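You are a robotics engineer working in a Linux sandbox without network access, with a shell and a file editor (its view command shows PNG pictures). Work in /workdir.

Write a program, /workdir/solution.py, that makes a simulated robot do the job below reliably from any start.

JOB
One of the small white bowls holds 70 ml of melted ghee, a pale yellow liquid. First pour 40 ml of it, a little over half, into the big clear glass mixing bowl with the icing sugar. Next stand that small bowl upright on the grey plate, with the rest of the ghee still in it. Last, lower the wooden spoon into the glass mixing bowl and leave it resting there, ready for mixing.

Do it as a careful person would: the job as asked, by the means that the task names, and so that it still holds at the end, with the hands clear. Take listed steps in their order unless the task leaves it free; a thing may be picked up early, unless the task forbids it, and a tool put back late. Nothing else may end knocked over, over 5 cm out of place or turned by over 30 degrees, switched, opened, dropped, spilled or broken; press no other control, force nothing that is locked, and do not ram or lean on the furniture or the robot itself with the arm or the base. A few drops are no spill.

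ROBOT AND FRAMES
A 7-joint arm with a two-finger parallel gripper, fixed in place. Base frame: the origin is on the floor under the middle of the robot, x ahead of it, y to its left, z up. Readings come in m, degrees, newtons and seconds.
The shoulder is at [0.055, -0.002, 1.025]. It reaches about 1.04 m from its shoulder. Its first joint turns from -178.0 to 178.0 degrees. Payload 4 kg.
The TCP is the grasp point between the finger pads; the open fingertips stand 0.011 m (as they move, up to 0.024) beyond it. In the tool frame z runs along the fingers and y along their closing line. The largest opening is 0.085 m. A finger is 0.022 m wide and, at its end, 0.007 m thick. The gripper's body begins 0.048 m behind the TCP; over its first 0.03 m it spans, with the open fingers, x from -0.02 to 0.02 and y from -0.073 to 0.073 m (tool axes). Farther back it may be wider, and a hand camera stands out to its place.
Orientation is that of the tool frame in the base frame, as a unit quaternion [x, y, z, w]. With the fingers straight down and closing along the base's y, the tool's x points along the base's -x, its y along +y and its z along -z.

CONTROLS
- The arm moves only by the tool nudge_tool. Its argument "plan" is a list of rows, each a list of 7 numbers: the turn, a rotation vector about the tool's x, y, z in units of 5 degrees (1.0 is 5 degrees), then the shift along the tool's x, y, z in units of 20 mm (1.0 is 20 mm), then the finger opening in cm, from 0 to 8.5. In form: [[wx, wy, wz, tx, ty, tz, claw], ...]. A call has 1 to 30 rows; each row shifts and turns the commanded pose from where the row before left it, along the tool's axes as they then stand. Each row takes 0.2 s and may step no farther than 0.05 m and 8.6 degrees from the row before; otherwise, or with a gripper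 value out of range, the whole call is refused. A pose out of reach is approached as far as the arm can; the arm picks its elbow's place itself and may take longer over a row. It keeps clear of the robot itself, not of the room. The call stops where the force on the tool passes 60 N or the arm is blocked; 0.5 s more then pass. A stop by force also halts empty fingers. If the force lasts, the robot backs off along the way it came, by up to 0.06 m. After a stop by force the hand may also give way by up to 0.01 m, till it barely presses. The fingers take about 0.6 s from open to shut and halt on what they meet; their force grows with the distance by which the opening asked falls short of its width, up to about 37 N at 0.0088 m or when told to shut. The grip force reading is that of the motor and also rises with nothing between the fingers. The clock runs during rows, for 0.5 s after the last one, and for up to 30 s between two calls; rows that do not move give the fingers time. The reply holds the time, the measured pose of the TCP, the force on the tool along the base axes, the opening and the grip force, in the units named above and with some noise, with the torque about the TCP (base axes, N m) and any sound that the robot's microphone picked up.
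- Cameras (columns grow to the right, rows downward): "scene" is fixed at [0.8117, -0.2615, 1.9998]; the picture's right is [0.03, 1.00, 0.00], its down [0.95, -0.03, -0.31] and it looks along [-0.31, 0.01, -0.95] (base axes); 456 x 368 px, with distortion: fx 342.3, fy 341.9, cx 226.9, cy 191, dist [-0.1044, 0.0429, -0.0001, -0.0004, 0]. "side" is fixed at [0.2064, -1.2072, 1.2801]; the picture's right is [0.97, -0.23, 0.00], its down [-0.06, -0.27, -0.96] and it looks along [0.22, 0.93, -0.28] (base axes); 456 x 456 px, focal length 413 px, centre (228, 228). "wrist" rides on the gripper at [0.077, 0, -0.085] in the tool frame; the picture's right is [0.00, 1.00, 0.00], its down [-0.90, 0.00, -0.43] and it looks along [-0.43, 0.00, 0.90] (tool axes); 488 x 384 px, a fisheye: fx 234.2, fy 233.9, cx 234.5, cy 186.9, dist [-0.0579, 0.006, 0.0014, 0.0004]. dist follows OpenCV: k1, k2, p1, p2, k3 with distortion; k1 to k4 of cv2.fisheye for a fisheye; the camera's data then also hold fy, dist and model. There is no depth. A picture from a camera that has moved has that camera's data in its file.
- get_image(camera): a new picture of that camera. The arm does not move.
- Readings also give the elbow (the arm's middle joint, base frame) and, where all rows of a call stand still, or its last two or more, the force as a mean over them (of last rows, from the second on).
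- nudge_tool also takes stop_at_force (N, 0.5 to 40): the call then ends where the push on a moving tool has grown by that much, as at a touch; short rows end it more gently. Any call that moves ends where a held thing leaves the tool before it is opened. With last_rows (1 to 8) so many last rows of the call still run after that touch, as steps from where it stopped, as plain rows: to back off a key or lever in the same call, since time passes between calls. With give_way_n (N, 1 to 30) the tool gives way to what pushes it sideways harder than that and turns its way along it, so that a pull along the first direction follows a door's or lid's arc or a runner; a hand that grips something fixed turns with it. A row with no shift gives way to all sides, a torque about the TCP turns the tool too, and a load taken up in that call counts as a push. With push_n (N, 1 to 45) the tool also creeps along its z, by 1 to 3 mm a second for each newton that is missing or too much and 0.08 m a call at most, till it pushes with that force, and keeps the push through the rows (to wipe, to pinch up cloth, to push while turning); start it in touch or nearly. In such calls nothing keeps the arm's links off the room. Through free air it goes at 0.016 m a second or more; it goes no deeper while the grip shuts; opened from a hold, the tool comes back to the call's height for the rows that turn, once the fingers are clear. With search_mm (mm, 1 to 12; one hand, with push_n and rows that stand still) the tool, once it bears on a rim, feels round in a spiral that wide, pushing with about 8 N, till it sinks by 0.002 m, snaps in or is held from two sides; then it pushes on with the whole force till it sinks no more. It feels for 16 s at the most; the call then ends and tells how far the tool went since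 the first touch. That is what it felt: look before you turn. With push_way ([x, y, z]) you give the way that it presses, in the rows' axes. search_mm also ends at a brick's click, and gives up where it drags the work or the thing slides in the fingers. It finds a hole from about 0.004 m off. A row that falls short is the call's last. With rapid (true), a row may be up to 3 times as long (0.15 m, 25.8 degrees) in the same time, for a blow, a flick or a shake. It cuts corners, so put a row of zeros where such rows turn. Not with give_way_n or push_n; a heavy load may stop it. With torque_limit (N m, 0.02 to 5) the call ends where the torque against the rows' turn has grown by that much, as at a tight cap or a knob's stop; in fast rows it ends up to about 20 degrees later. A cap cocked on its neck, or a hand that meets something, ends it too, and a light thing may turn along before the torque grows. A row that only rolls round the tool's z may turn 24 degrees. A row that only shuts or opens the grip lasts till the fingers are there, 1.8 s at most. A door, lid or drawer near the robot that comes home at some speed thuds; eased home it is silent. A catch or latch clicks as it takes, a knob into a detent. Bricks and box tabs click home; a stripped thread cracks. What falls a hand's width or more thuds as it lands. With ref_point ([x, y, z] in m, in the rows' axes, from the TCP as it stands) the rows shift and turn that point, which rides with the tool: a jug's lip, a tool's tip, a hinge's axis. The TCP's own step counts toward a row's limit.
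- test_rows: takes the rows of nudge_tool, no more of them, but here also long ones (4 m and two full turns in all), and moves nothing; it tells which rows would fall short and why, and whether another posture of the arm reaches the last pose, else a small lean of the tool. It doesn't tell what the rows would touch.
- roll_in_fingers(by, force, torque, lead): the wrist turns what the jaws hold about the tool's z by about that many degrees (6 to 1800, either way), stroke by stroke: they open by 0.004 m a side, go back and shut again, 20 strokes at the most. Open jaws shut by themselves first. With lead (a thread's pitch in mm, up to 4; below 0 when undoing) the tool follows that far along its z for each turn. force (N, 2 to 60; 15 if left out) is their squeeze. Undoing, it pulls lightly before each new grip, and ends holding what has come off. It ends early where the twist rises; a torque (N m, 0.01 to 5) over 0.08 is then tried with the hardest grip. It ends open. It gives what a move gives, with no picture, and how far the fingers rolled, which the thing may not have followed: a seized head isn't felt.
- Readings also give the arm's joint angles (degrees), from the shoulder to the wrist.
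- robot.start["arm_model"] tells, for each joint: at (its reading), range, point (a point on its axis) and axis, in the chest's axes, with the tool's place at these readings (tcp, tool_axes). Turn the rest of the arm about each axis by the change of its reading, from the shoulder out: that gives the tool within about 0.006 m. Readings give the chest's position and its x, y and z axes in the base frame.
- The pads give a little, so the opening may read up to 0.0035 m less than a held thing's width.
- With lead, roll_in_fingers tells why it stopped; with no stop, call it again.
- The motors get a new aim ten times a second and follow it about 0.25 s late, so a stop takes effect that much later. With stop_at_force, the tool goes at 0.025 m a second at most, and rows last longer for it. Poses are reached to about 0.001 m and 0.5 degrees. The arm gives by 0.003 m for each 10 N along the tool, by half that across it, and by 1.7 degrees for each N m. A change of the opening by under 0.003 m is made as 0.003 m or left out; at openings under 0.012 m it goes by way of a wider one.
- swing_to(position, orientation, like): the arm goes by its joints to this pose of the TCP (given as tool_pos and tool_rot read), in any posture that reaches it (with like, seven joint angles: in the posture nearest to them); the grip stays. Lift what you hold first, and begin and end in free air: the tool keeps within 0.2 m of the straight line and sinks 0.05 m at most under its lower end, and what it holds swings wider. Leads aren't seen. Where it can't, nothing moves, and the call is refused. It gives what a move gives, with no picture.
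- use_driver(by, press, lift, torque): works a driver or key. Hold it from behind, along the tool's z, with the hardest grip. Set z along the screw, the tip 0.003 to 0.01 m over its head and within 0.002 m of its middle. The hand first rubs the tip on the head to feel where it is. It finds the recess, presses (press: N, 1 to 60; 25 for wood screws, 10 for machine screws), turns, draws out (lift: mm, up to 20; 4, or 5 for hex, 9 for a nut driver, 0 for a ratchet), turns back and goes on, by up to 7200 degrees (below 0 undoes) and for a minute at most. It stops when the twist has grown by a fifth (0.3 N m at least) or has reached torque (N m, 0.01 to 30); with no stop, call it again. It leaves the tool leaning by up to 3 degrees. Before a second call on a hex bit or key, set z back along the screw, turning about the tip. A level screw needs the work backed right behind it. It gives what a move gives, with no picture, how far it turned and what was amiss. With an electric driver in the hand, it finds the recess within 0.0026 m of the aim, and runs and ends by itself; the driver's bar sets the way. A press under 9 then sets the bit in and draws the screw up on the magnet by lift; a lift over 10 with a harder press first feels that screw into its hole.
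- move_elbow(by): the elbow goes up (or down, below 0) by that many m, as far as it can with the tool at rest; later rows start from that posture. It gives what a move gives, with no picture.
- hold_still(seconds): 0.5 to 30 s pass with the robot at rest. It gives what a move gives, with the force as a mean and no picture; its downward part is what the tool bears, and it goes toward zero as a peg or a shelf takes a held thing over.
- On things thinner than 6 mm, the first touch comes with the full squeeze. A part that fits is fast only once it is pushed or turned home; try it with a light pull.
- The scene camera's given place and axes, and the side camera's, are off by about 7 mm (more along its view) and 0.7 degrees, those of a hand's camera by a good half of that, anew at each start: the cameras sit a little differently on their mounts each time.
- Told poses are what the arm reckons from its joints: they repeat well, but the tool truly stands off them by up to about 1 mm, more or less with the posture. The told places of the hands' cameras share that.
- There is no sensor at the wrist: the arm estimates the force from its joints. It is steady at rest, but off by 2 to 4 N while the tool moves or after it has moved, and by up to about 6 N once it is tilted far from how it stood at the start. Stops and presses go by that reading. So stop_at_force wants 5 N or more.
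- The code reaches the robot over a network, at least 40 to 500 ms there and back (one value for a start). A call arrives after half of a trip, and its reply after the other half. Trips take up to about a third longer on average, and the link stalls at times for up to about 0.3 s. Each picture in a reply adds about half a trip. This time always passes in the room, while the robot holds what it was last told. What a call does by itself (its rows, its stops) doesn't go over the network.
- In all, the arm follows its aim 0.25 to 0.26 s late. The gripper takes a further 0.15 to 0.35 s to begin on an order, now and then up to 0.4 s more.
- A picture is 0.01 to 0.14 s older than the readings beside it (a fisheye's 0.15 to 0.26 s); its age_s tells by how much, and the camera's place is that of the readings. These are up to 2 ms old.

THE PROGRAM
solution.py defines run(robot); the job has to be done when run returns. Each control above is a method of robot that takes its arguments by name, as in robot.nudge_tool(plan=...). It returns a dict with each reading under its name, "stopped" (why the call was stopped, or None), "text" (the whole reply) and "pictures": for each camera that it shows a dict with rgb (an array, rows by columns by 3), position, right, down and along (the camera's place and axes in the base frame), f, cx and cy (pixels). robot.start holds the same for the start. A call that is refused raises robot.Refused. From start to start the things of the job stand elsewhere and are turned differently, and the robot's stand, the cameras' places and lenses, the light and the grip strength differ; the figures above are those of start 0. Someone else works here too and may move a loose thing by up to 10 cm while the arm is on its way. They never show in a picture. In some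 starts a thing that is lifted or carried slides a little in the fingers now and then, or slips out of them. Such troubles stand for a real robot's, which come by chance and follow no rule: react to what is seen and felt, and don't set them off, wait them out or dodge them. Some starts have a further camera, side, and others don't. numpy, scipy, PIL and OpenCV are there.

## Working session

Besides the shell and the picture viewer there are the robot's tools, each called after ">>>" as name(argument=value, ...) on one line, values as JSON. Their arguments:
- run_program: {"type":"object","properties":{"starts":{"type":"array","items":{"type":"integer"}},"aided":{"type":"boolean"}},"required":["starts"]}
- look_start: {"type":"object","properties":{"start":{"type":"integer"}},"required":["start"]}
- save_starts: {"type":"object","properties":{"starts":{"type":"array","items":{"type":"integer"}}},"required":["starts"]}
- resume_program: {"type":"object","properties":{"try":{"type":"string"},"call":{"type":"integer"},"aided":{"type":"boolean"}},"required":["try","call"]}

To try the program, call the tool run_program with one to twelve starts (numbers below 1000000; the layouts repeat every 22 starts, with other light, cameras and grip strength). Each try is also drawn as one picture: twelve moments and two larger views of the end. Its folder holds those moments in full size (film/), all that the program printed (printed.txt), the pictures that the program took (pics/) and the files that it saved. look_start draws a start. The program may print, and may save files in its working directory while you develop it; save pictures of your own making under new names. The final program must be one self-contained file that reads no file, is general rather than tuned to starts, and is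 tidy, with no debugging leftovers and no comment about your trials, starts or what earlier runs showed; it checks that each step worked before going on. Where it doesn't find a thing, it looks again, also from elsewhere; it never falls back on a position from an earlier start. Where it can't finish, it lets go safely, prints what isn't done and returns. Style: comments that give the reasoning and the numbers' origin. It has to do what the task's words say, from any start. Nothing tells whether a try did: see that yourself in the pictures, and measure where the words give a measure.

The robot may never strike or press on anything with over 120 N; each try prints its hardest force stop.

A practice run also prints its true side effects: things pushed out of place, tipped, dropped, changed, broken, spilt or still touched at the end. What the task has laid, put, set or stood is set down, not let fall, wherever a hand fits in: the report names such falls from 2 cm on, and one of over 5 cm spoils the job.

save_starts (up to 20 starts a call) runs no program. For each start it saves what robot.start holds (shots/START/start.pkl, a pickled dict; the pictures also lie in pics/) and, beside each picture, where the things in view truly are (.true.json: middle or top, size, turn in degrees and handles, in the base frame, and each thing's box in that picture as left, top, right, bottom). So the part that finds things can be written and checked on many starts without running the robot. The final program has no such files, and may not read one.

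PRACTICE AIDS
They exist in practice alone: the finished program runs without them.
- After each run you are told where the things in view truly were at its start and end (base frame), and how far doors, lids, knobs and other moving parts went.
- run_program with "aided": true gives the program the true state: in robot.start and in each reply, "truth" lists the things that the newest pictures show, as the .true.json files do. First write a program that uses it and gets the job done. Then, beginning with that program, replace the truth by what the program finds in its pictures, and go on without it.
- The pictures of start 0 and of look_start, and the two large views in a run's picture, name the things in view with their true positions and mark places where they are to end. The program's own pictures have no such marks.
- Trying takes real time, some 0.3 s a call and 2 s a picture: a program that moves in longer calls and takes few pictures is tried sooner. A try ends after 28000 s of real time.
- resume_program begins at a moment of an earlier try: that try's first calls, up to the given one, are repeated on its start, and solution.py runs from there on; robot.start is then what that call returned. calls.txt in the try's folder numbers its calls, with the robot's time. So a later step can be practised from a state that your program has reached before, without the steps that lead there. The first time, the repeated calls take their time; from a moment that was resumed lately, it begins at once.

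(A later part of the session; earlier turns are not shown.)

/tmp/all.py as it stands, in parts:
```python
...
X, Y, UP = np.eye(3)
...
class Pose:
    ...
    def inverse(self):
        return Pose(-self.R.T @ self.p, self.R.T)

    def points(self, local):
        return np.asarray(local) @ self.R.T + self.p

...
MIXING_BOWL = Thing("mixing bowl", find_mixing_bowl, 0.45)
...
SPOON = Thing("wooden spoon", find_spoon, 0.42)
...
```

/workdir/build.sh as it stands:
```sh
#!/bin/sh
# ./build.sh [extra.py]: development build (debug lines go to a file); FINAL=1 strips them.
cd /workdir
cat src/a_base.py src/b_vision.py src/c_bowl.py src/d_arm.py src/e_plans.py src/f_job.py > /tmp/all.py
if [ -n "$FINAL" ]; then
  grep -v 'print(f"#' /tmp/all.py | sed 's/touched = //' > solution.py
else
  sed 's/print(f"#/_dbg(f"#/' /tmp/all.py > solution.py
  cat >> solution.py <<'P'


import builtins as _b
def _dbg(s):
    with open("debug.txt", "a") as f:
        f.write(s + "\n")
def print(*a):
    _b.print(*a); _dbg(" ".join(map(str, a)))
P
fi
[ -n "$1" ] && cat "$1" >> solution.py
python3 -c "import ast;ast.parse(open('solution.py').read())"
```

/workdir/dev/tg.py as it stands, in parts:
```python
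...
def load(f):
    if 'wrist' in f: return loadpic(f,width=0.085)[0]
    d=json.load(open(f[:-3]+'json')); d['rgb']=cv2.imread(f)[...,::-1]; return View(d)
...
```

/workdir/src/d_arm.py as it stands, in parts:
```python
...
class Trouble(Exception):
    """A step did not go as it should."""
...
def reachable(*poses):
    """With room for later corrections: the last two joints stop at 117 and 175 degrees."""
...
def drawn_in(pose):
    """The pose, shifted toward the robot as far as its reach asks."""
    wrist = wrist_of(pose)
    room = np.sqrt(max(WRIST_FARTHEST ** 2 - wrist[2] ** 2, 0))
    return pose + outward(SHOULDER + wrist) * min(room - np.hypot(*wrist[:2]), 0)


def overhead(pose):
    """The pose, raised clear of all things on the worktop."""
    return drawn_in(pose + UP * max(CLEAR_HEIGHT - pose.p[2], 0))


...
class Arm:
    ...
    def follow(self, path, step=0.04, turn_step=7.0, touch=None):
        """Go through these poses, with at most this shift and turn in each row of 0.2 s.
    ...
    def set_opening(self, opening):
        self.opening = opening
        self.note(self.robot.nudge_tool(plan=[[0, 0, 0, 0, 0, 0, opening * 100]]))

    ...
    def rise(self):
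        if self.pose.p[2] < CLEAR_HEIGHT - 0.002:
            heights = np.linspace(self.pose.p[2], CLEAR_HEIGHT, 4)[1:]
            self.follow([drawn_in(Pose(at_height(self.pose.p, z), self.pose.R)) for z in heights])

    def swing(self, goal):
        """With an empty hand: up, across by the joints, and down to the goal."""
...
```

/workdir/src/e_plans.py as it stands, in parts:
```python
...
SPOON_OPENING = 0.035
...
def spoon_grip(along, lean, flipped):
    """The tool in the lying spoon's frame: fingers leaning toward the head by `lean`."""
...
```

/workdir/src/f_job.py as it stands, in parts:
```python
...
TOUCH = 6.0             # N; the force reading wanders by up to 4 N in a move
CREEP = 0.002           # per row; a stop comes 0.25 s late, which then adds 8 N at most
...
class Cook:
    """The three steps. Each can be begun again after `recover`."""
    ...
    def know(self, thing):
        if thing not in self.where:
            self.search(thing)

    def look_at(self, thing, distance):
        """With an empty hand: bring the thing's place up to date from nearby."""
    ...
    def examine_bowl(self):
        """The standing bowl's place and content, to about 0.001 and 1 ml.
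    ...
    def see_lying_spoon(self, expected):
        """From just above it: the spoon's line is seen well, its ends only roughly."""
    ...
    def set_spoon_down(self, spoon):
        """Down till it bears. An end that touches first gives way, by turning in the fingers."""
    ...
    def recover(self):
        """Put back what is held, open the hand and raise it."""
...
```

>>> run_program(starts=[200,201,202,203,204,205,206,207,208,209,210,211])

```text
start 200: the program ran to its end; ended at 163 s after 86 calls; force stops 0; side effects: none; picture: runs/027_start200/film.png
truly, at the start (base frame, m): small bowl middle [0.803, -0.169, 0.888], turned 108.0 degrees; mixing bowl middle [0.663, -0.5, 0.919], turned -12.0 degrees; side plate middle [0.326, -0.144, 0.87], turned 89.0 degrees; wooden spoon middle [0.306, -0.521, 0.868], turned -138.0 degrees; dish of chopped pistachios middle [0.55, -0.05, 0.875], turned -90.0 degrees; pestle middle [0.53, 0.15, 0.879], turned -82.0 degrees; ramekin of semolina middle [0.67, -0.04, 0.883], turned -90.0 degrees; pinch bowl middle [0.613, -0.261, 0.881], turned -90.0 degrees
truly, at the end (base frame, m): small bowl middle [0.324, -0.146, 0.894], turned 36.0 degrees; mixing bowl middle [0.663, -0.5, 0.919], turned -12.0 degrees; side plate middle [0.326, -0.144, 0.87], turned 89.0 degrees; wooden spoon middle [0.63, -0.469, 0.945], turned -39.0 degrees; pinch bowl middle [0.613, -0.261, 0.881], turned -90.0 degrees; fluted ramekin middle [0.687, -0.23, 0.879], turned -90.0 degrees; place mat middle [0.71, -0.466, 0.861], its own corners [[0.47, -0.299, 0.862], [0.47, -0.632, 0.862], [0.95, -0.633, 0.862], [0.95, -0.3, 0.862]], 100% lying open
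truly, parts that move: kitchen scale tare button slides from 0 (shut) to 2 (open) mm: -0 at the start, -0 to -0 on the way, -0 at the end
Poured about 41 ml of ghee; 29 ml are left.
The small bowl stands on the plate.
The spoon rests in the mixing bowl.

start 201: the program ran to its end; ended at 154 s after 84 calls; force stops 0; side effects: none; picture: runs/027_start201/film.png
truly, at the start (base frame, m): small bowl middle [0.78, 0.3, 0.888], turned -128.0 degrees; mixing bowl middle [0.682, 0.049, 0.919], turned 105.0 degrees; side plate middle [0.248, 0.262, 0.87], turned 90.0 degrees; wooden spoon middle [0.271, 0.014, 0.868], turned -15.0 degrees; pinch bowl middle [0.563, 0.289, 0.881], turned -90.0 degrees; dish of chopped pistachios middle [0.5, 0.5, 0.875], turned -90.0 degrees; fluted ramekin middle [0.637, 0.32, 0.879], turned -90.0 degrees
truly, at the end (base frame, m): small bowl middle [0.251, 0.261, 0.894], turned -135.0 degrees; mixing bowl middle [0.682, 0.049, 0.919], turned 105.0 degrees; side plate middle [0.248, 0.262, 0.87], turned 90.0 degrees; wooden spoon middle [0.666, 0.094, 0.943], turned -71.0 degrees; place mat middle [0.66, 0.084, 0.861], its own corners [[0.42, 0.251, 0.862], [0.42, -0.082, 0.862], [0.9, -0.083, 0.862], [0.9, 0.25, 0.862]], 100% lying open; spatula middle [0.53, -0.185, 0.864], turned -8.0 degrees; pinch bowl middle [0.563, 0.289, 0.881], turned -90.0 degrees
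truly, parts that move: kitchen scale tare button slides from 0 (shut) to 2 (open) mm: -0 at the start, -0 to -0 on the way, -0 at the end
Poured about 38 ml of ghee; 33 ml are left.
The small bowl stands on the plate.
The spoon rests in the mixing bowl.

start 202: the program ran to its end; ended at 242 s after 148 calls; force stops 0; side effects: none; picture: runs/027_start202/film.png
truly, at the start (base frame, m): small bowl middle [0.839, 0.231, 0.888], turned -159.0 degrees; mixing bowl middle [0.854, -0.005, 0.919], turned -81.0 degrees; side plate middle [0.292, 0.463, 0.87], turned 93.0 degrees; wooden spoon middle [0.319, 0.077, 0.868], turned -24.0 degrees; pinch bowl middle [0.613, 0.239, 0.881], turned -90.0 degrees
truly, at the end (base frame, m): small bowl middle [0.291, 0.463, 0.894], turned -127.0 degrees; mixing bowl middle [0.854, -0.005, 0.919], turned -81.0 degrees; side plate middle [0.292, 0.463, 0.87], turned 93.0 degrees; wooden spoon middle [0.839, 0.042, 0.943], turned -74.0 degrees; place mat middle [0.71, 0.034, 0.861], its own corners [[0.47, 0.2, 0.862], [0.47, -0.132, 0.862], [0.95, -0.133, 0.862], [0.95, 0.2, 0.862]], 100% lying open; pinch bowl middle [0.613, 0.239, 0.881], turned -90.0 degrees; spatula middle [0.58, -0.235, 0.864], turned -8.0 degrees; fluted ramekin middle [0.687, 0.27, 0.879], turned -90.0 degrees
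truly, parts that move: kitchen scale tare button slides from 0 (shut) to 2 (open) mm: -0 at the start, -0 to -0 on the way, -0 at the end; dial turns from 0 (shut) to 355 (open) degrees: 0 at the start, 0 to 0 on the way, 0 at the end
Could not yet pour 40 ml of ghee into the mixing bowl: stopped in row 5: the held thing left the tool; the commanded pose is now the measured one.
Poured about 40 ml of ghee; 31 ml are left.
Could not yet stand the small bowl on the plate: the bowl has slid too far for the way to the plate.
The small bowl stands on the plate.
The spoon rests in the mixing bowl.

start 203: the program ran to its end; ended at 218 s after 112 calls; force stops 0; side effects: none; picture: runs/027_start203/film.png
truly, at the start (base frame, m): small bowl middle [0.81, 0.21, 0.888], turned 173.0 degrees; mixing bowl middle [0.854, -0.129, 0.919], turned -97.0 degrees; side plate middle [0.309, 0.208, 0.87], turned -154.0 degrees; wooden spoon middle [0.249, -0.354, 0.868], turned 76.0 degrees; pinch bowl middle [0.613, 0.139, 0.881], turned -90.0 degrees
truly, at the end (base frame, m): small bowl middle [0.308, 0.206, 0.894], turned 165.0 degrees; mixing bowl middle [0.854, -0.129, 0.919], turned -97.0 degrees; side plate middle [0.309, 0.208, 0.87], turned -154.0 degrees; wooden spoon middle [0.833, -0.079, 0.942], turned -67.0 degrees; place mat middle [0.71, -0.066, 0.861], its own corners [[0.47, 0.1, 0.862], [0.47, -0.232, 0.862], [0.95, -0.233, 0.862], [0.95, 0.1, 0.862]], 100% lying open; pinch bowl middle [0.613, 0.139, 0.881], turned -90.0 degrees; spatula middle [0.58, -0.335, 0.864], turned -8.0 degrees; fluted ramekin middle [0.687, 0.17, 0.879], turned -90.0 degrees
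truly, parts that move: kitchen scale tare button slides from 0 (shut) to 2 (open) mm: -0 at the start, -0 to -0 on the way, -0 at the end; utensil drawer slides from 0 (shut) to 340 (open) mm: 0 at the start, 0 to 0 on the way, 0 at the end; dial turns from 0 (shut) to 355 (open) degrees: 0 at the start, 0 to 0 on the way, 0 at the end; linen drawer slides from 0 (shut) to 340 (open) mm: 0 at the start, 0 to 0 on the way, 0 at the end
Poured about 40 ml of ghee; 30 ml are left.
The small bowl stands on the plate.
Could not yet lay the spoon into the mixing bowl: stopped in row 5: the held thing left the tool; the commanded pose is now the measured one.
The spoon rests in the mixing bowl.

start 204: the program ran to its end; ended at 162 s after 87 calls; force stops 0; side effects: none; picture: runs/027_start204/film.png
truly, at the start (base frame, m): small bowl middle [0.83, -0.223, 0.888], turned -93.0 degrees; mixing bowl middle [0.65, -0.45, 0.919], turned -90.0 degrees; side plate middle [0.354, -0.139, 0.87], turned 72.0 degrees; wooden spoon middle [0.263, -0.673, 0.868], turned 71.0 degrees; dish of chopped pistachios middle [0.55, -0.05, 0.875], turned -90.0 degrees; pestle middle [0.53, 0.15, 0.879], turned -82.0 degrees; ramekin of semolina middle [0.67, -0.04, 0.883], turned -90.0 degrees; mortar middle [0.69, 0.15, 0.905], turned -90.0 degrees
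truly, at the end (base frame, m): small bowl middle [0.355, -0.137, 0.894], turned -126.0 degrees; mixing bowl middle [0.65, -0.45, 0.919], turned -90.0 degrees; side plate middle [0.354, -0.139, 0.87], turned 71.0 degrees; wooden spoon middle [0.678, -0.413, 0.944], turned -129.0 degrees; pinch bowl middle [0.613, -0.261, 0.881], turned -90.0 degrees; fluted ramekin middle [0.687, -0.23, 0.879], turned -90.0 degrees; place mat middle [0.71, -0.466, 0.861], its own corners [[0.47, -0.299, 0.862], [0.47, -0.632, 0.862], [0.95, -0.632, 0.862], [0.95, -0.299, 0.862]], 100% lying open
truly, parts that move: utensil drawer slides from 0 (shut) to 340 (open) mm: 0 at the start, 0 to 0 on the way, 0 at the end; kitchen scale tare button slides from 0 (shut) to 2 (open) mm: -0 at the start, -0 to -0 on the way, -0 at the end; linen drawer slides from 0 (shut) to 340 (open) mm: 0 at the start, 0 to 0 on the way, 0 at the end
Poured about 39 ml of ghee; 32 ml are left.
The small bowl stands on the plate.
The spoon rests in the mixing bowl.

start 205: the program ran to its end; ended at 151 s after 91 calls; force stops 0; side effects: none; picture: runs/027_start205/film.png
truly, at the start (base frame, m): small bowl middle [0.731, 0.395, 0.888], turned -90.0 degrees; mixing bowl middle [0.795, 0.167, 0.919], turned 169.0 degrees; side plate middle [0.24, 0.497, 0.87], turned -53.0 degrees; wooden spoon middle [0.34, 0.009, 0.868], turned -80.0 degrees
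truly, at the end (base frame, m): small bowl middle [0.246, 0.496, 0.894], turned -57.0 degrees; mixing bowl middle [0.796, 0.167, 0.919], turned 169.0 degrees; side plate middle [0.24, 0.497, 0.87], turned -53.0 degrees; wooden spoon middle [0.746, 0.158, 0.942], turned 13.0 degrees; place mat middle [0.66, 0.184, 0.861], its own corners [[0.42, 0.351, 0.862], [0.42, 0.018, 0.862], [0.9, 0.017, 0.862], [0.9, 0.35, 0.862]], 100% lying open; spatula middle [0.53, -0.085, 0.864], turned -8.0 degrees; pinch bowl middle [0.563, 0.389, 0.881], turned -90.0 degrees
truly, parts that move: utensil drawer slides from 0 (shut) to 340 (open) mm: 0 at the start, 0 to 0 on the way, 0 at the end; kitchen scale tare button slides from 0 (shut) to 2 (open) mm: -0 at the start, -0 to -0 on the way, -0 at the end; linen drawer slides from 0 (shut) to 340 (open) mm: 0 at the start, 0 to 0 on the way, 0 at the end; dial turns from 0 (shut) to 355 (open) degrees: 0 at the start, 0 to 0 on the way, 0 at the end
Poured about 42 ml of ghee; 29 ml are left.
The small bowl stands on the plate.
The spoon rests in the mixing bowl.

start 206: the program ran to its end; ended at 201 s after 93 calls; force stops 0; side effects: none; picture: runs/027_start206/film.png
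truly, at the start (base frame, m): small bowl middle [0.23, 0.892, 0.888], turned 15.0 degrees; mixing bowl middle [0.45, 0.7, 0.919], turned 0.0 degrees; side plate middle [0.16, 0.339, 0.87], turned 118.0 degrees; wooden spoon middle [0.646, 0.29, 0.868], turned -171.0 degrees
truly, at the end (base frame, m): small bowl middle [0.168, 0.346, 0.894], turned -100.0 degrees; mixing bowl middle [0.45, 0.7, 0.919], turned 0.0 degrees; side plate middle [0.16, 0.339, 0.87], turned 118.0 degrees; wooden spoon middle [0.403, 0.715, 0.944], turned -15.0 degrees; pinch bowl middle [0.261, 0.663, 0.881], turned 0.0 degrees; fluted ramekin middle [0.23, 0.737, 0.879], turned 0.0 degrees; place mat middle [0.466, 0.76, 0.861], its own corners [[0.299, 0.52, 0.862], [0.632, 0.52, 0.862], [0.632, 1.0, 0.862], [0.299, 1.0, 0.862]], 100% lying open
truly, parts that move: kitchen scale tare button slides from 0 (shut) to 2 (open) mm: -0 at the start, -0 to -0 on the way, -0 at the end
Poured about 39 ml of ghee; 32 ml are left.
The small bowl stands on the plate.
The spoon rests in the mixing bowl.

start 207: the program ran to its end; ended at 185 s after 89 calls; force stops 0; side effects: none; picture: runs/027_start207/film.png
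truly, at the start (base frame, m): small bowl middle [0.799, -0.165, 0.888], turned -78.0 degrees; mixing bowl middle [0.757, -0.452, 0.919], turned 95.0 degrees; side plate middle [0.299, -0.159, 0.87], turned -148.0 degrees; wooden spoon middle [0.406, -0.538, 0.868], turned 89.0 degrees; dish of chopped pistachios middle [0.55, 0.0, 0.875], turned -90.0 degrees; pestle middle [0.53, 0.2, 0.879], turned -82.0 degrees; ramekin of semolina middle [0.67, 0.01, 0.883], turned -90.0 degrees; pinch bowl middle [0.613, -0.211, 0.881], turned -90.0 degrees
truly, at the end (base frame, m): small bowl middle [0.308, -0.159, 0.894], turned -150.0 degrees; mixing bowl middle [0.757, -0.452, 0.919], turned 95.0 degrees; side plate middle [0.299, -0.159, 0.87], turned -148.0 degrees; wooden spoon middle [0.791, -0.409, 0.941], turned -124.0 degrees; pinch bowl middle [0.613, -0.211, 0.881], turned -90.0 degrees; place mat middle [0.71, -0.416, 0.861], its own corners [[0.47, -0.249, 0.862], [0.47, -0.582, 0.862], [0.95, -0.582, 0.862], [0.95, -0.249, 0.862]], 100% lying open; fluted ramekin middle [0.687, -0.18, 0.879], turned -90.0 degrees
truly, parts that move: kitchen scale tare button slides from 0 (shut) to 2 (open) mm: -0 at the start, -0 to -0 on the way, -0 at the end; utensil drawer slides from 0 (shut) to 340 (open) mm: 0 at the start, 0 to 0 on the way, 0 at the end; linen drawer slides from 0 (shut) to 340 (open) mm: 0 at the start, 0 to 0 on the way, 0 at the end; dial turns from 0 (shut) to 355 (open) degrees: 0 at the start, 0 to 0 on the way, 0 at the end
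Poured about 40 ml of ghee; 30 ml are left.
The small bowl stands on the plate.
The spoon rests in the mixing bowl.

start 208: the program ran to its end; ended at 155 s after 88 calls; force stops 0; side effects: none; picture: runs/027_start208/film.png
truly, at the start (base frame, m): small bowl middle [0.851, 0.238, 0.888], turned -85.0 degrees; mixing bowl middle [0.765, -0.105, 0.919], turned 72.0 degrees; side plate middle [0.278, 0.174, 0.87], turned -75.0 degrees; wooden spoon middle [0.304, -0.098, 0.868], turned -179.0 degrees; pinch bowl middle [0.613, 0.139, 0.881], turned -90.0 degrees; dish of chopped pistachios middle [0.55, 0.35, 0.875], turned -90.0 degrees
truly, at the end (base frame, m): small bowl middle [0.275, 0.175, 0.894], turned -117.0 degrees; mixing bowl middle [0.765, -0.105, 0.919], turned 72.0 degrees; side plate middle [0.278, 0.174, 0.87], turned -75.0 degrees; wooden spoon middle [0.733, -0.063, 0.942], turned -54.0 degrees; place mat middle [0.71, -0.066, 0.861], its own corners [[0.47, 0.101, 0.862], [0.47, -0.232, 0.862], [0.95, -0.233, 0.862], [0.95, 0.1, 0.862]], 100% lying open; pinch bowl middle [0.613, 0.139, 0.881], turned -90.0 degrees; fluted ramekin middle [0.687, 0.17, 0.879], turned -90.0 degrees; spatula middle [0.58, -0.335, 0.864], turned -8.0 degrees
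truly, parts that move: kitchen scale tare button slides from 0 (shut) to 2 (open) mm: -0 at the start, -0 to -0 on the way, -0 at the end; utensil drawer slides from 0 (shut) to 340 (open) mm: 0 at the start, 0 to 0 on the way, 0 at the end
Poured about 39 ml of ghee; 32 ml are left.
The small bowl stands on the plate.
The spoon rests in the mixing bowl.

start 209: the program ran to its end; ended at 208 s after 108 calls; force stops 0; side effects: none; picture: runs/027_start209/film.png
truly, at the start (base frame, m): small bowl middle [0.832, -0.128, 0.888], turned -177.0 degrees; mixing bowl middle [0.588, -0.431, 0.919], turned -92.0 degrees; side plate middle [0.351, -0.057, 0.87], turned 1.0 degrees; wooden spoon middle [0.318, -0.347, 0.868], turned 114.0 degrees
truly, at the end (base frame, m): small bowl middle [0.349, -0.051, 0.894], turned 158.0 degrees; mixing bowl middle [0.588, -0.431, 0.919], turned -92.0 degrees; side plate middle [0.351, -0.057, 0.87], turned 1.0 degrees; wooden spoon middle [0.597, -0.376, 0.946], turned -99.0 degrees; pinch bowl middle [0.613, -0.211, 0.881], turned -90.0 degrees; fluted ramekin middle [0.687, -0.18, 0.879], turned -90.0 degrees
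truly, parts that move: kitchen scale tare button slides from 0 (shut) to 2 (open) mm: -0 at the start, -0 to -0 on the way, -0 at the end
Poured about 41 ml of ghee; 30 ml are left.
The small bowl stands on the plate.
Could not yet lay the spoon into the mixing bowl: the spoon is not where it was.
The spoon rests in the mixing bowl.

start 210: the program ran to its end; ended at 243 s after 110 calls; force stops 0; side effects: none; picture: runs/027_start210/film.png
truly, at the start (base frame, m): small bowl middle [0.799, -0.175, 0.888], turned -169.0 degrees; mixing bowl middle [0.769, -0.524, 0.919], turned 87.0 degrees; side plate middle [0.265, -0.261, 0.87], turned 179.0 degrees; wooden spoon middle [0.279, -0.547, 0.868], turned 55.0 degrees
truly, at the end (base frame, m): small bowl middle [0.272, -0.264, 0.894], turned 109.0 degrees; mixing bowl middle [0.769, -0.524, 0.919], turned 88.0 degrees; side plate middle [0.265, -0.261, 0.87], turned 179.0 degrees; wooden spoon middle [0.804, -0.485, 0.942], turned -129.0 degrees; place mat middle [0.71, -0.466, 0.861], its own corners [[0.47, -0.3, 0.862], [0.47, -0.632, 0.862], [0.95, -0.633, 0.862], [0.95, -0.3, 0.862]], 100% lying open; pinch bowl middle [0.613, -0.261, 0.881], turned -90.0 degrees; fluted ramekin middle [0.687, -0.23, 0.879], turned -90.0 degrees
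truly, parts that move: kitchen scale tare button slides from 0 (shut) to 2 (open) mm: -0 at the start, -0 to -0 on the way, -0 at the end; dial turns from 0 (shut) to 355 (open) degrees: 0 at the start, 0 to 0 on the way, 0 at the end
Poured about 40 ml of ghee; 30 ml are left.
The small bowl stands on the plate.
Could not yet lay the spoon into the mixing bowl: the spoon is not where it was.
The spoon rests in the mixing bowl.

start 211: the program ran to its end; ended at 306 s after 206 calls; force stops 0; side effects: wooden spoon was dropped, not set down; wooden spoon was let fall 14 cm into its place; picture: runs/027_start211/film.png
truly, at the start (base frame, m): small bowl middle [0.845, -0.212, 0.888], turned 71.0 degrees; mixing bowl middle [0.731, -0.438, 0.919], turned 89.0 degrees; side plate middle [0.322, -0.351, 0.87], turned -24.0 degrees; wooden spoon middle [0.273, -0.686, 0.868], turned 90.0 degrees
truly, at the end (base frame, m): small bowl middle [0.326, -0.348, 0.894], turned 21.0 degrees; mixing bowl middle [0.731, -0.438, 0.919], turned 89.0 degrees; side plate middle [0.322, -0.351, 0.87], turned -24.0 degrees; wooden spoon middle [0.741, -0.491, 0.944], turned -60.0 degrees; place mat middle [0.71, -0.416, 0.861], its own corners [[0.47, -0.249, 0.862], [0.47, -0.582, 0.862], [0.95, -0.583, 0.862], [0.95, -0.25, 0.862]], 100% lying open; pinch bowl middle [0.613, -0.211, 0.881], turned -90.0 degrees; fluted ramekin middle [0.687, -0.18, 0.879], turned -90.0 degrees; spatula middle [0.58, -0.685, 0.864], turned -8.0 degrees; teaspoon middle [0.59, -0.745, 0.867], turned -5.0 degrees
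truly, parts that move: kitchen scale tare button slides from 0 (shut) to 2 (open) mm: -0 at the start, -0 to -0 on the way, -0 at the end
Poured about 41 ml of ghee; 30 ml are left.
The small bowl stands on the plate.
Could not yet lay the spoon into the mixing bowl: stopped in row 18: the held thing left the tool; the commanded pose is now the measured one.
Could not yet lay the spoon into the mixing bowl: the spoon is out of reach.
Could not yet lay the spoon into the mixing bowl: the spoon is out of reach.
Could not yet lay the spoon into the mixing bowl: the spoon is out of reach.
Could not yet lay the spoon into the mixing bowl: the spoon is out of reach.
Could not yet lay the spoon into the mixing bowl: the spoon is out of reach.
Could not yet lay the spoon into the mixing bowl: the spoon is out of reach.
Could not yet lay the spoon into the mixing bowl: the spoon is out of reach.
Could not yet lay the spoon into the mixing bowl: the spoon is out of reach.
Could not yet lay the spoon into the mixing bowl: the spoon is out of reach.
Could not yet lay the spoon into the mixing bowl: the spoon is out of reach.
Could not yet lay the spoon into the mixing bowl: the spoon is out of reach.
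Could not yet lay the spoon into the mixing bowl: the spoon is out of reach.
Could not yet lay the spoon into the mixing bowl: the spoon is out of reach.
Not done: lay the spoon into the mixing bowl.
```

```bash
cd /workdir; sed -n 58,100p runs/027_start211/calls.txt | tr '\n' ';'; ls runs/027_start211/pics/*.png | sed 's/.*\///' | tr '\n' ' '; ls runs/027_start211/film; echo; sed -n 15,40p runs/027_start202/calls.txt | tr '\n' ';'
```

```text
58 101.2 s nudge_tool;59 102.8 s nudge_tool;60 103.0 s get_image;61 105.4 s nudge_tool;62 108.5 s swing_to;63 108.7 s get_image;64 112.4 s swing_to;65 114.0 s nudge_tool;66 114.2 s get_image;67 116.8 s nudge_tool;68 118.1 s nudge_tool;69 127.2 s swing_to;70 129.1 s nudge_tool;71 129.2 s get_image;72 130.7 s nudge_tool;73 133.7 s nudge_tool;74 133.9 s get_image;75 135.9 s nudge_tool;76 137.3 s nudge_tool;77 139.4 s nudge_tool;78 146.1 s nudge_tool;79 150.4 s nudge_tool;80 152.1 s hold_still;81 153.4 s nudge_tool;82 154.9 s nudge_tool;83 157.4 s swing_to;84 157.6 s get_image;85 160.7 s swing_to;86 161.7 s nudge_tool;87 161.8 s get_image;88 163.6 s nudge_tool;89 165.3 s swing_to;90 165.4 s get_image;91 168.9 s swing_to;92 169.9 s nudge_tool;93 170.1 s get_image;94 172.6 s hold_still;95 173.4 s nudge_tool;96 174.7 s nudge_tool;97 175.6 s nudge_tool;98 177.4 s swing_to;99 177.6 s get_image;100 179.7 s swing_to;000_scene.png 000_side.png 000_wrist.png 005_wrist.png 007_wrist.png 010_wrist.png 012_wrist.png 015_wrist.png 017_wrist.png 020_wrist.png 023_wrist.png 025_wrist.png 028_wrist.png 030_wrist.png 034_wrist.png 044_wrist.png 047_wrist.png 057_wrist.png 061_wrist.png 063_wrist.png 066_wrist.png 068_wrist.png 072_wrist.png 076_wrist.png 081_wrist.png 084_wrist.png 091_wrist.png 094_wrist.png 107_wrist.png 110_wrist.png 114_wrist.png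 117_wrist.png 124_wrist.png 127_wrist.png 134_wrist.png 137_wrist.png 144_wrist.png 147_wrist.png 154_wrist.png 157_wrist.png 164_wrist.png 167_wrist.png 174_wrist.png 177_wrist.png 184_wrist.png 187_wrist.png 194_wrist.png 197_wrist.png 203_wrist.png 207_wrist.png 213_wrist.png 216_wrist.png 223_wrist.png 226_wrist.png 233_wrist.png 236_wrist.png 00_0s.png
01_22s.png
02_41s.png
03_66s.png
04_84s.png
05_103s.png
06_127s.png
07_155s.png
08_183s.png
09_227s.png
10_267s.png
11_306s.png

15 32.0 s nudge_tool;16 33.0 s nudge_tool;17 33.1 s get_image;18 35.0 s nudge_tool;19 36.5 s hold_still;20 37.8 s nudge_tool;21 39.7 s nudge_tool;22 41.3 s nudge_tool;23 44.8 s swing_to;24 44.9 s get_image;25 48.6 s swing_to;26 48.7 s get_image;27 51.2 s swing_to;28 51.3 s get_image;29 53.6 s nudge_tool;30 53.7 s get_image;31 57.8 s nudge_tool;32 57.9 s get_image;33 60.9 s nudge_tool;34 61.0 s get_image;35 64.3 s nudge_tool;36 64.4 s get_image;37 65.9 s nudge_tool;38 66.9 s nudge_tool;39 67.0 s get_image;40 68.8 s nudge_tool;
```

View /workdir/runs/027_start211/film.png

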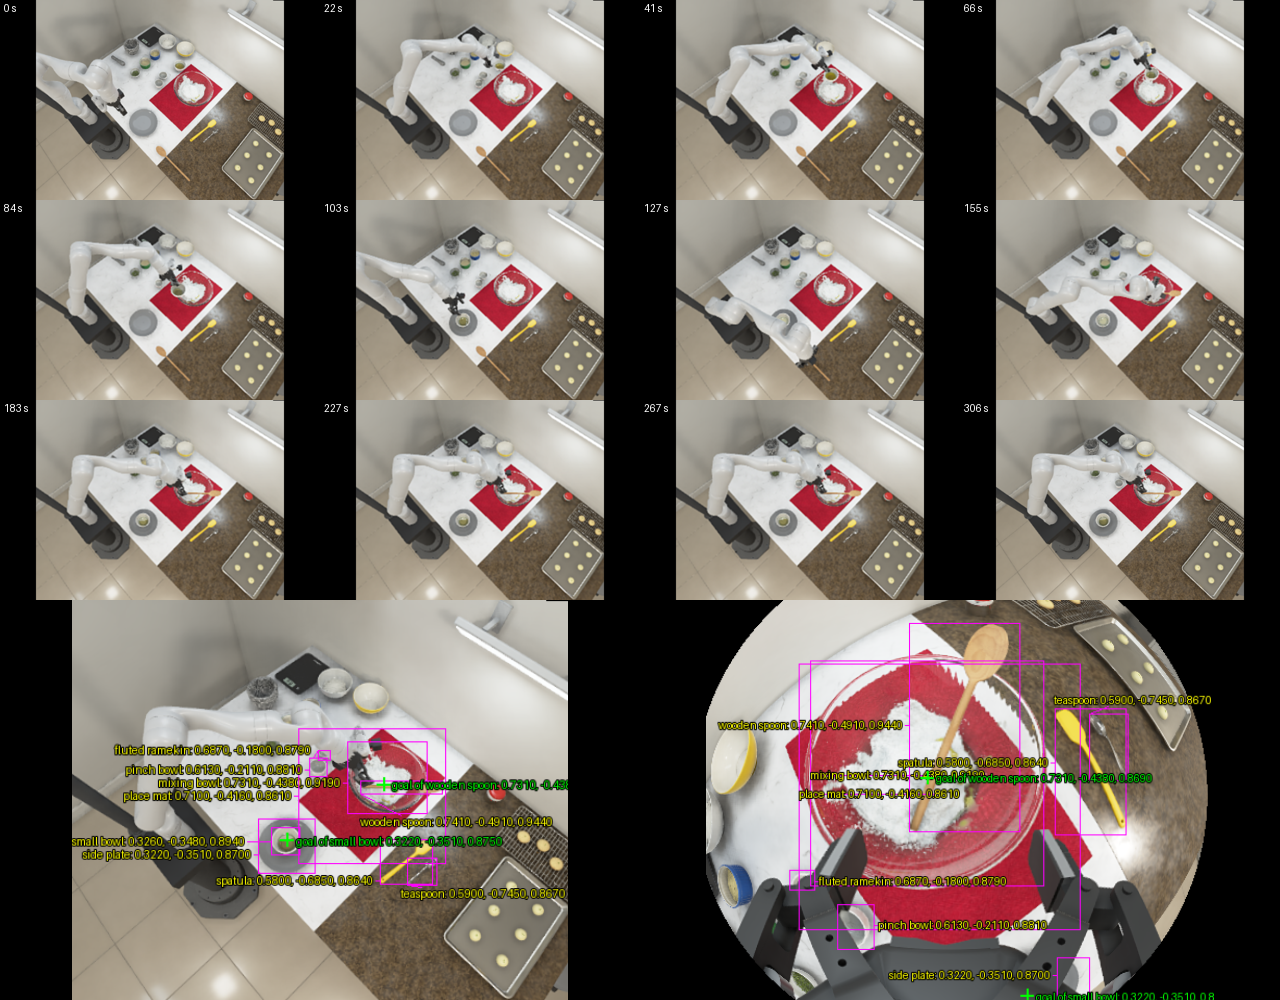

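```bash
cd /workdir; cat > dev/x_sw.py <<'EOF'


def run(robot):
    print(robot.start["text"][:420])
    robot.get_image(camera="wrist")
    robot.get_image(camera="side")
EOF
./build.sh dev/x_sw.py
```

```text
(no output)
```

>>> resume_program(try="027_start211", call=76)

```text
start 211: the program ran to its end; ended at 131 s after 2 calls; force stops 0; side effects: wooden spoon is still touched; picture: runs/028_start211/film.png
truly, at the start (base frame, m): small bowl middle [0.845, -0.212, 0.888], turned 71.0 degrees; mixing bowl middle [0.731, -0.438, 0.919], turned 89.0 degrees; side plate middle [0.322, -0.351, 0.87], turned -24.0 degrees; wooden spoon middle [0.273, -0.686, 0.868], turned 90.0 degrees
truly, at the end (base frame, m): small bowl middle [0.328, -0.348, 0.894], turned 20.0 degrees; mixing bowl middle [0.731, -0.438, 0.919], turned 89.0 degrees; side plate middle [0.322, -0.351, 0.87], turned -24.0 degrees; wooden spoon middle [0.272, -0.686, 0.903], turned 90.0 degrees; spatula middle [0.58, -0.685, 0.864], turned -8.0 degrees; teaspoon middle [0.59, -0.745, 0.867], turned -5.0 degrees; nankhatai round middle [0.55, -1.005, 0.873], turned 10.0 degrees
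time_s: 130.1
tool_pos: [0.2722, -0.7179, 0.9219]
tool_rot: [0.698, 0.704, -0.09, 0.093]
ft_force: [1.4, -0.6, -2.0]
moment: [0.06, 0.41, -0.23]
width: 0.0115
grasp_force: 28.6
joint angles: [-72.5, 58.5, -2.3, 35.8, 6.7, 71.5, 160.6]
elbow: [0.1629, -0.3439, 1.2449]
joints allow a turn about the tool's z of: [350.0, -20.0]
chest position: [0.0, 0.0001, 1.0248]
chest axes: [[1.0, 0.0, 0.0], [0.0, 1.0, 0.0], [0.0, 0.0
```

>>> resume_program(try="027_start211", call=77)

```text
start 211: the program ran to its end; ended at 133 s after 2 calls; force stops 0; side effects: wooden spoon is still touched; picture: runs/029_start211/film.png
truly, at the start (base frame, m): small bowl middle [0.845, -0.212, 0.888], turned 71.0 degrees; mixing bowl middle [0.731, -0.438, 0.919], turned 89.0 degrees; side plate middle [0.322, -0.351, 0.87], turned -24.0 degrees; wooden spoon middle [0.273, -0.686, 0.868], turned 90.0 degrees
truly, at the end (base frame, m): small bowl middle [0.328, -0.348, 0.894], turned 20.0 degrees; mixing bowl middle [0.731, -0.438, 0.919], turned 89.0 degrees; side plate middle [0.322, -0.351, 0.87], turned -24.0 degrees; wooden spoon middle [0.255, -0.641, 1.047], turned 90.0 degrees; spatula middle [0.58, -0.685, 0.864], turned -8.0 degrees; teaspoon middle [0.59, -0.745, 0.867], turned -5.0 degrees
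time_s: 132.2
tool_pos: [0.2563, -0.6719, 1.0693]
tool_rot: [0.698, 0.704, -0.09, 0.093]
ft_force: [1.3, 0.1, -1.3]
moment: [-0.04, 0.38, -0.18]
width: 0.0115
grasp_force: 28.6
joint angles: [-72.6, 48.7, -2.9, 29.2, 6.8, 87.8, 162.0]
elbow: [0.1489, -0.3029, 1.3019]
joints allow a turn about the tool's z of: [350.0, -10.0]
chest position: [0.0, 0.0001, 1.0248]
chest axes: [[1.0, 0.0, 0.0], [0.0, 1.0, 0.0], [0.0, 0.0
```

>>> resume_program(try="027_start211", call=78)

```text
start 211: the program ran to its end; ended at 140 s after 2 calls; force stops 0; side effects: wooden spoon is still touched; picture: runs/030_start211/film.png
truly, at the start (base frame, m): small bowl middle [0.845, -0.212, 0.888], turned 71.0 degrees; mixing bowl middle [0.731, -0.438, 0.919], turned 89.0 degrees; side plate middle [0.322, -0.351, 0.87], turned -24.0 degrees; wooden spoon middle [0.273, -0.686, 0.868], turned 90.0 degrees
truly, at the end (base frame, m): small bowl middle [0.328, -0.348, 0.894], turned 20.0 degrees; mixing bowl middle [0.731, -0.438, 0.919], turned 89.0 degrees; side plate middle [0.322, -0.351, 0.87], turned -24.0 degrees; wooden spoon middle [0.537, -0.554, 1.137], turned -14.0 degrees; spatula middle [0.58, -0.685, 0.864], turned -8.0 degrees; teaspoon middle [0.59, -0.745, 0.867], turned -5.0 degrees; place mat middle [0.71, -0.416, 0.861], its own corners [[0.47, -0.249, 0.862], [0.47, -0.582, 0.862], [0.95, -0.583, 0.862], [0.95, -0.25, 0.862]], 100% lying open; pinch bowl middle [0.613, -0.211, 0.881], turned -90.0 degrees
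time_s: 139.1
tool_pos: [0.499, -0.5426, 1.1427]
tool_rot: [0.967, -0.124, 0.218, 0.038]
ft_force: [1.0, -2.1, -1.9]
moment: [0.25, 0.12, 0.02]
width: 0.0115
grasp_force: 28.6
joint angles: [-58.1, 43.9, 1.2, 28.7, -17.5, 87.8, 41.9]
elbow: [0.2099, -0.2509, 1.3279]
joints allow a turn about the tool's z of: [220.0, -140.0]
chest position: [0.0, 0.0001, 1.0248]
chest axes: [[1.0, 0.0, 0.0], [0.0, 1.0, 0.0], [0.0, 0.0
```

>>> resume_program(try="027_start211", call=79)

```text
start 211: the program ran to its end; ended at 146 s after 2 calls; force stops 0; side effects: wooden spoon is still touched; picture: runs/031_start211/film.png
truly, at the start (base frame, m): small bowl middle [0.845, -0.212, 0.888], turned 71.0 degrees; mixing bowl middle [0.731, -0.438, 0.919], turned 89.0 degrees; side plate middle [0.322, -0.351, 0.87], turned -24.0 degrees; wooden spoon middle [0.273, -0.686, 0.868], turned 90.0 degrees
truly, at the end (base frame, m): small bowl middle [0.328, -0.348, 0.894], turned 20.0 degrees; mixing bowl middle [0.731, -0.438, 0.919], turned 89.0 degrees; side plate middle [0.322, -0.351, 0.87], turned -24.0 degrees; wooden spoon middle [0.725, -0.418, 1.107], turned -116.0 degrees; place mat middle [0.71, -0.416, 0.861], its own corners [[0.47, -0.249, 0.862], [0.47, -0.582, 0.862], [0.95, -0.583, 0.862], [0.95, -0.25, 0.862]], 100% lying open; pinch bowl middle [0.613, -0.211, 0.881], turned -90.0 degrees; fluted ramekin middle [0.687, -0.18, 0.879], turned -90.0 degrees; spatula middle [0.58, -0.685, 0.864], turned -8.0 degrees
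time_s: 145.7
tool_pos: [0.723, -0.3935, 1.1376]
tool_rot: [-0.445, 0.812, -0.109, 0.362]
ft_force: [0.0, -1.2, -4.3]
moment: [0.14, -0.13, -0.23]
width: 0.0115
grasp_force: 28.6
joint angles: [-43.3, 49.5, 4.1, 29.3, -40.4, 76.6, -76.5]
elbow: [0.2899, -0.2239, 1.2969]
joints allow a turn about the tool's z of: [100.0, -260.0]
chest position: [0.0, 0.0001, 1.0248]
chest axes: [[1.0, 0.0, 0.0], [0.0, 1.0, 0.0], [0.0,
```

```bash
cd /workdir; ls runs/028_start211/pics; cat dev/mont.py; python3 dev/mont.py 4 0.75 $(ls runs/02[89]_start211/pics/*wrist.png runs/03[01]_start211/pics/*wrist.png | grep -v /000_) $(ls runs/02[89]_start211/pics/*side.png runs/03[01]_start211/pics/*side.png | grep -v /000_); cat dev/x_grip.py
```

```text
096_wrist.json
096_wrist.png
097_side.json
097_side.png
import sys,pickle,cv2,numpy as np
def load(f):
    if f.endswith('.png'): return cv2.imread(f)
    d=pickle.load(open(f,'rb')); return list(d['pictures'].values())[0]['rgb'][...,::-1].copy()
if __name__=='__main__':
    cols=int(sys.argv[1]); sc=float(sys.argv[2]); ims=[]
    for f in sys.argv[3:]:
        im=load(f); im=cv2.resize(im,None,fx=sc,fy=sc,interpolation=cv2.INTER_CUBIC); cv2.putText(im,f[-22:],(3,14),0,0.45,(0,255,0),1); ims.append(im)
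    H=max(i.shape[0] for i in ims);W=max(i.shape[1] for i in ims)
    ims=[cv2.copyMakeBorder(i,0,H-i.shape[0],0,W-i.shape[1],0) for i in ims]
    while len(ims)%cols: ims.append(np.zeros_like(ims[0]))
    cv2.imwrite('/workdir/view/a.png',np.vstack([np.hstack(ims[i:i+cols]) for i in range(0,len(ims),cols)]))

def run(robot):
    np.set_printoptions(suppress=True, precision=1, linewidth=200)
    cook = Cook(robot); arm = cook.arm
    last = {}
    note = arm.note
    def note2(r):
        last['r'] = r
        return note(r)
    arm.note = note2
    cook.know(MIXING_BOWL, GHEE)
    cook.examine_bowl()
    def truth():
        r2 = robot.get_image(camera='wrist')
        tr = r2['truth'] if isinstance(r2['truth'], list) else r2['truth']['things']
        return {t['name']: t for t in tr}.get('wooden spoon')
    def show(tag, held0):
        t = truth(); r = last['r']
        print(f"   {tag} w {arm.width*1000:.1f} gf {r['grasp_force']} ft {r['ft_force']}", *(() if t is None else ('off', (np.array(t['centre']) - (arm.pose @ held0).p) * 1000, 'hd', (np.array(t['handles'][0]) - (arm.pose @ held0).points([-0.06,0,0])) * 1000, 'tilt', t['tilt'])))
    for extra, shut in ((0, 0), (0, 0), (-0.003, 0), (0, 0.008)):
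      try:
        arm.opening = 0.085
        cook.look_at(SPOON, 0.28)
        spoon = cook.where[SPOON]
        tool = plan_spoon_grip(spoon, cook.where[MIXING_BOWL])
        held = tool.inverse() @ spoon
        arm.set_opening(SPOON_OPENING)
        arm.swing(tool + UP * 0.05)
        spoon = cook.see_lying_spoon(spoon)
        print('--- extra', extra, 'shut', shut, 'lean', np.degrees(np.arcsin(held.R[2, 0])).round())
        tool = spoon @ held.inverse() + UP * extra
        arm.follow([tool + UP * 0.02], step=0.02)
        show('above', held)
        print('   touch', arm.follow([tool], step=CREEP, touch=TOUCH if extra == 0 else 15), (arm.pose.p - tool.p) * 1000, last['r']['ft_force'])
        arm.set_opening(shut)
        print('   shut', (arm.pose.p - tool.p) * 1000)
        show('shut', held)
        if arm.width < 0.008: raise Trouble('missed')
        cook.holding, cook.held, cook.taken_from = SPOON, held, spoon
        arm.follow([drawn_in(tool + UP * 0.015)], step=0.015)
        show('up15', held)
        for k in range(3):
            arm.wait(3); show('wait', held)
        arm.follow([drawn_in(tool + UP * 0.05)], step=0.015)
        show('up50', held)
        arm.wait(3); show('wait', held)
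        cook.set_spoon_down(spoon)
      except Trouble as e:
        print('   trouble', e, arm.width); cook.recover()
    arm.rise()
```

View /workdir/view/a.png

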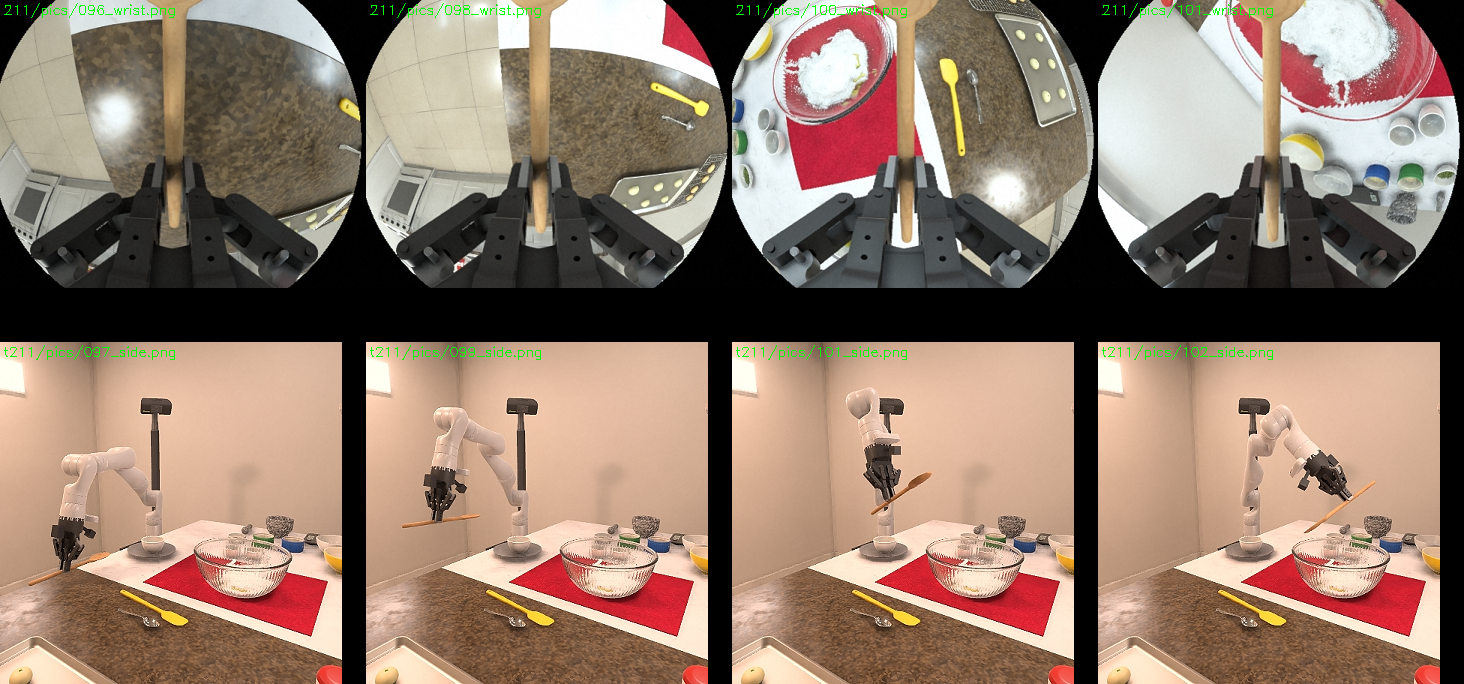

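```bash
cd /workdir; python3 - <<'EOF'
import json
for t in json.load(open('/workdir/shots/13/pics/000_scene.true.json'))['things']:
    if t['name']=='wooden spoon': print(t)
EOF
cat > dev/x_grip.py <<'EOF'


def run(robot):
    np.set_printoptions(suppress=True, precision=1, linewidth=200)
    cook = Cook(robot); arm = cook.arm
    cook.know(MIXING_BOWL)
    cook.examine_bowl()
    def show(tag, held0):
        r2 = robot.get_image(camera='wrist')
        tr = r2['truth'] if isinstance(r2['truth'], list) else r2['truth']['things']
        t = {t['name']: t for t in tr}.get('wooden spoon')
        f = (arm.pose @ held0).inverse()
        _dbg(f"   {tag} t {r2['time_s']:.1f} w {arm.width*1000:.1f} " + ('' if t is None else f"centre {f.points(t['centre']) * 1000} handle {f.points(t['handles'][0]) * 1000} tilt {t['tilt']}"))
    for along, lean in ((-0.035, 10), (0.025, 0), (-0.035, 10), (0.025, 0)):
      try:
        arm.opening = 0.085
        cook.look_at(SPOON, 0.28)
        spoon = cook.where[SPOON]
        grips = [g for g in (spoon_grip(along, lean, f) for f in (False, True)) if reachable(spoon @ g, overhead(spoon @ g))]
        if not grips: continue
        grip = grips[0]; held = grip.inverse()
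        arm.set_opening(SPOON_OPENING)
        arm.swing(spoon @ grip + UP * 0.05)
        spoon = cook.see_lying_spoon(spoon)
        _dbg(f'--- along {along} lean {lean}')
        tool = spoon @ grip
        arm.follow([tool + UP * 0.02], step=0.02)
        arm.follow([tool], step=CREEP, touch=TOUCH)
        arm.set_opening(0)
        show('shut', held)
        if arm.width < 0.008: raise Trouble('missed')
        cook.holding, cook.held, cook.taken_from = SPOON, held, spoon
        arm.follow([drawn_in(tool + UP * 0.04)], step=0.015)
        show('up', held)
        for k in range(12):
            arm.follow([drawn_in(tool + UP * (0.04 + 0.06 * (1 - k % 2)))], step=0.012)
            show('move', held)
        cook.set_spoon_down(spoon)
      except Trouble as e:
        _dbg(f'   trouble {e} {arm.width}'); cook.recover()
    arm.rise()
EOF
./build.sh dev/x_grip.py
```

```text
{'name': 'wooden spoon', 'centre': [0.273, -0.686, 0.868], 'size': [0.299, 0.048, 0.016], 'yaw': 90.0, 'tilt': 0, 'foot_top_z': [0.86, 0.876], 'handles': [[0.272, -0.746, 0.866]], 'box': [90, 152, 167, 180]}
```

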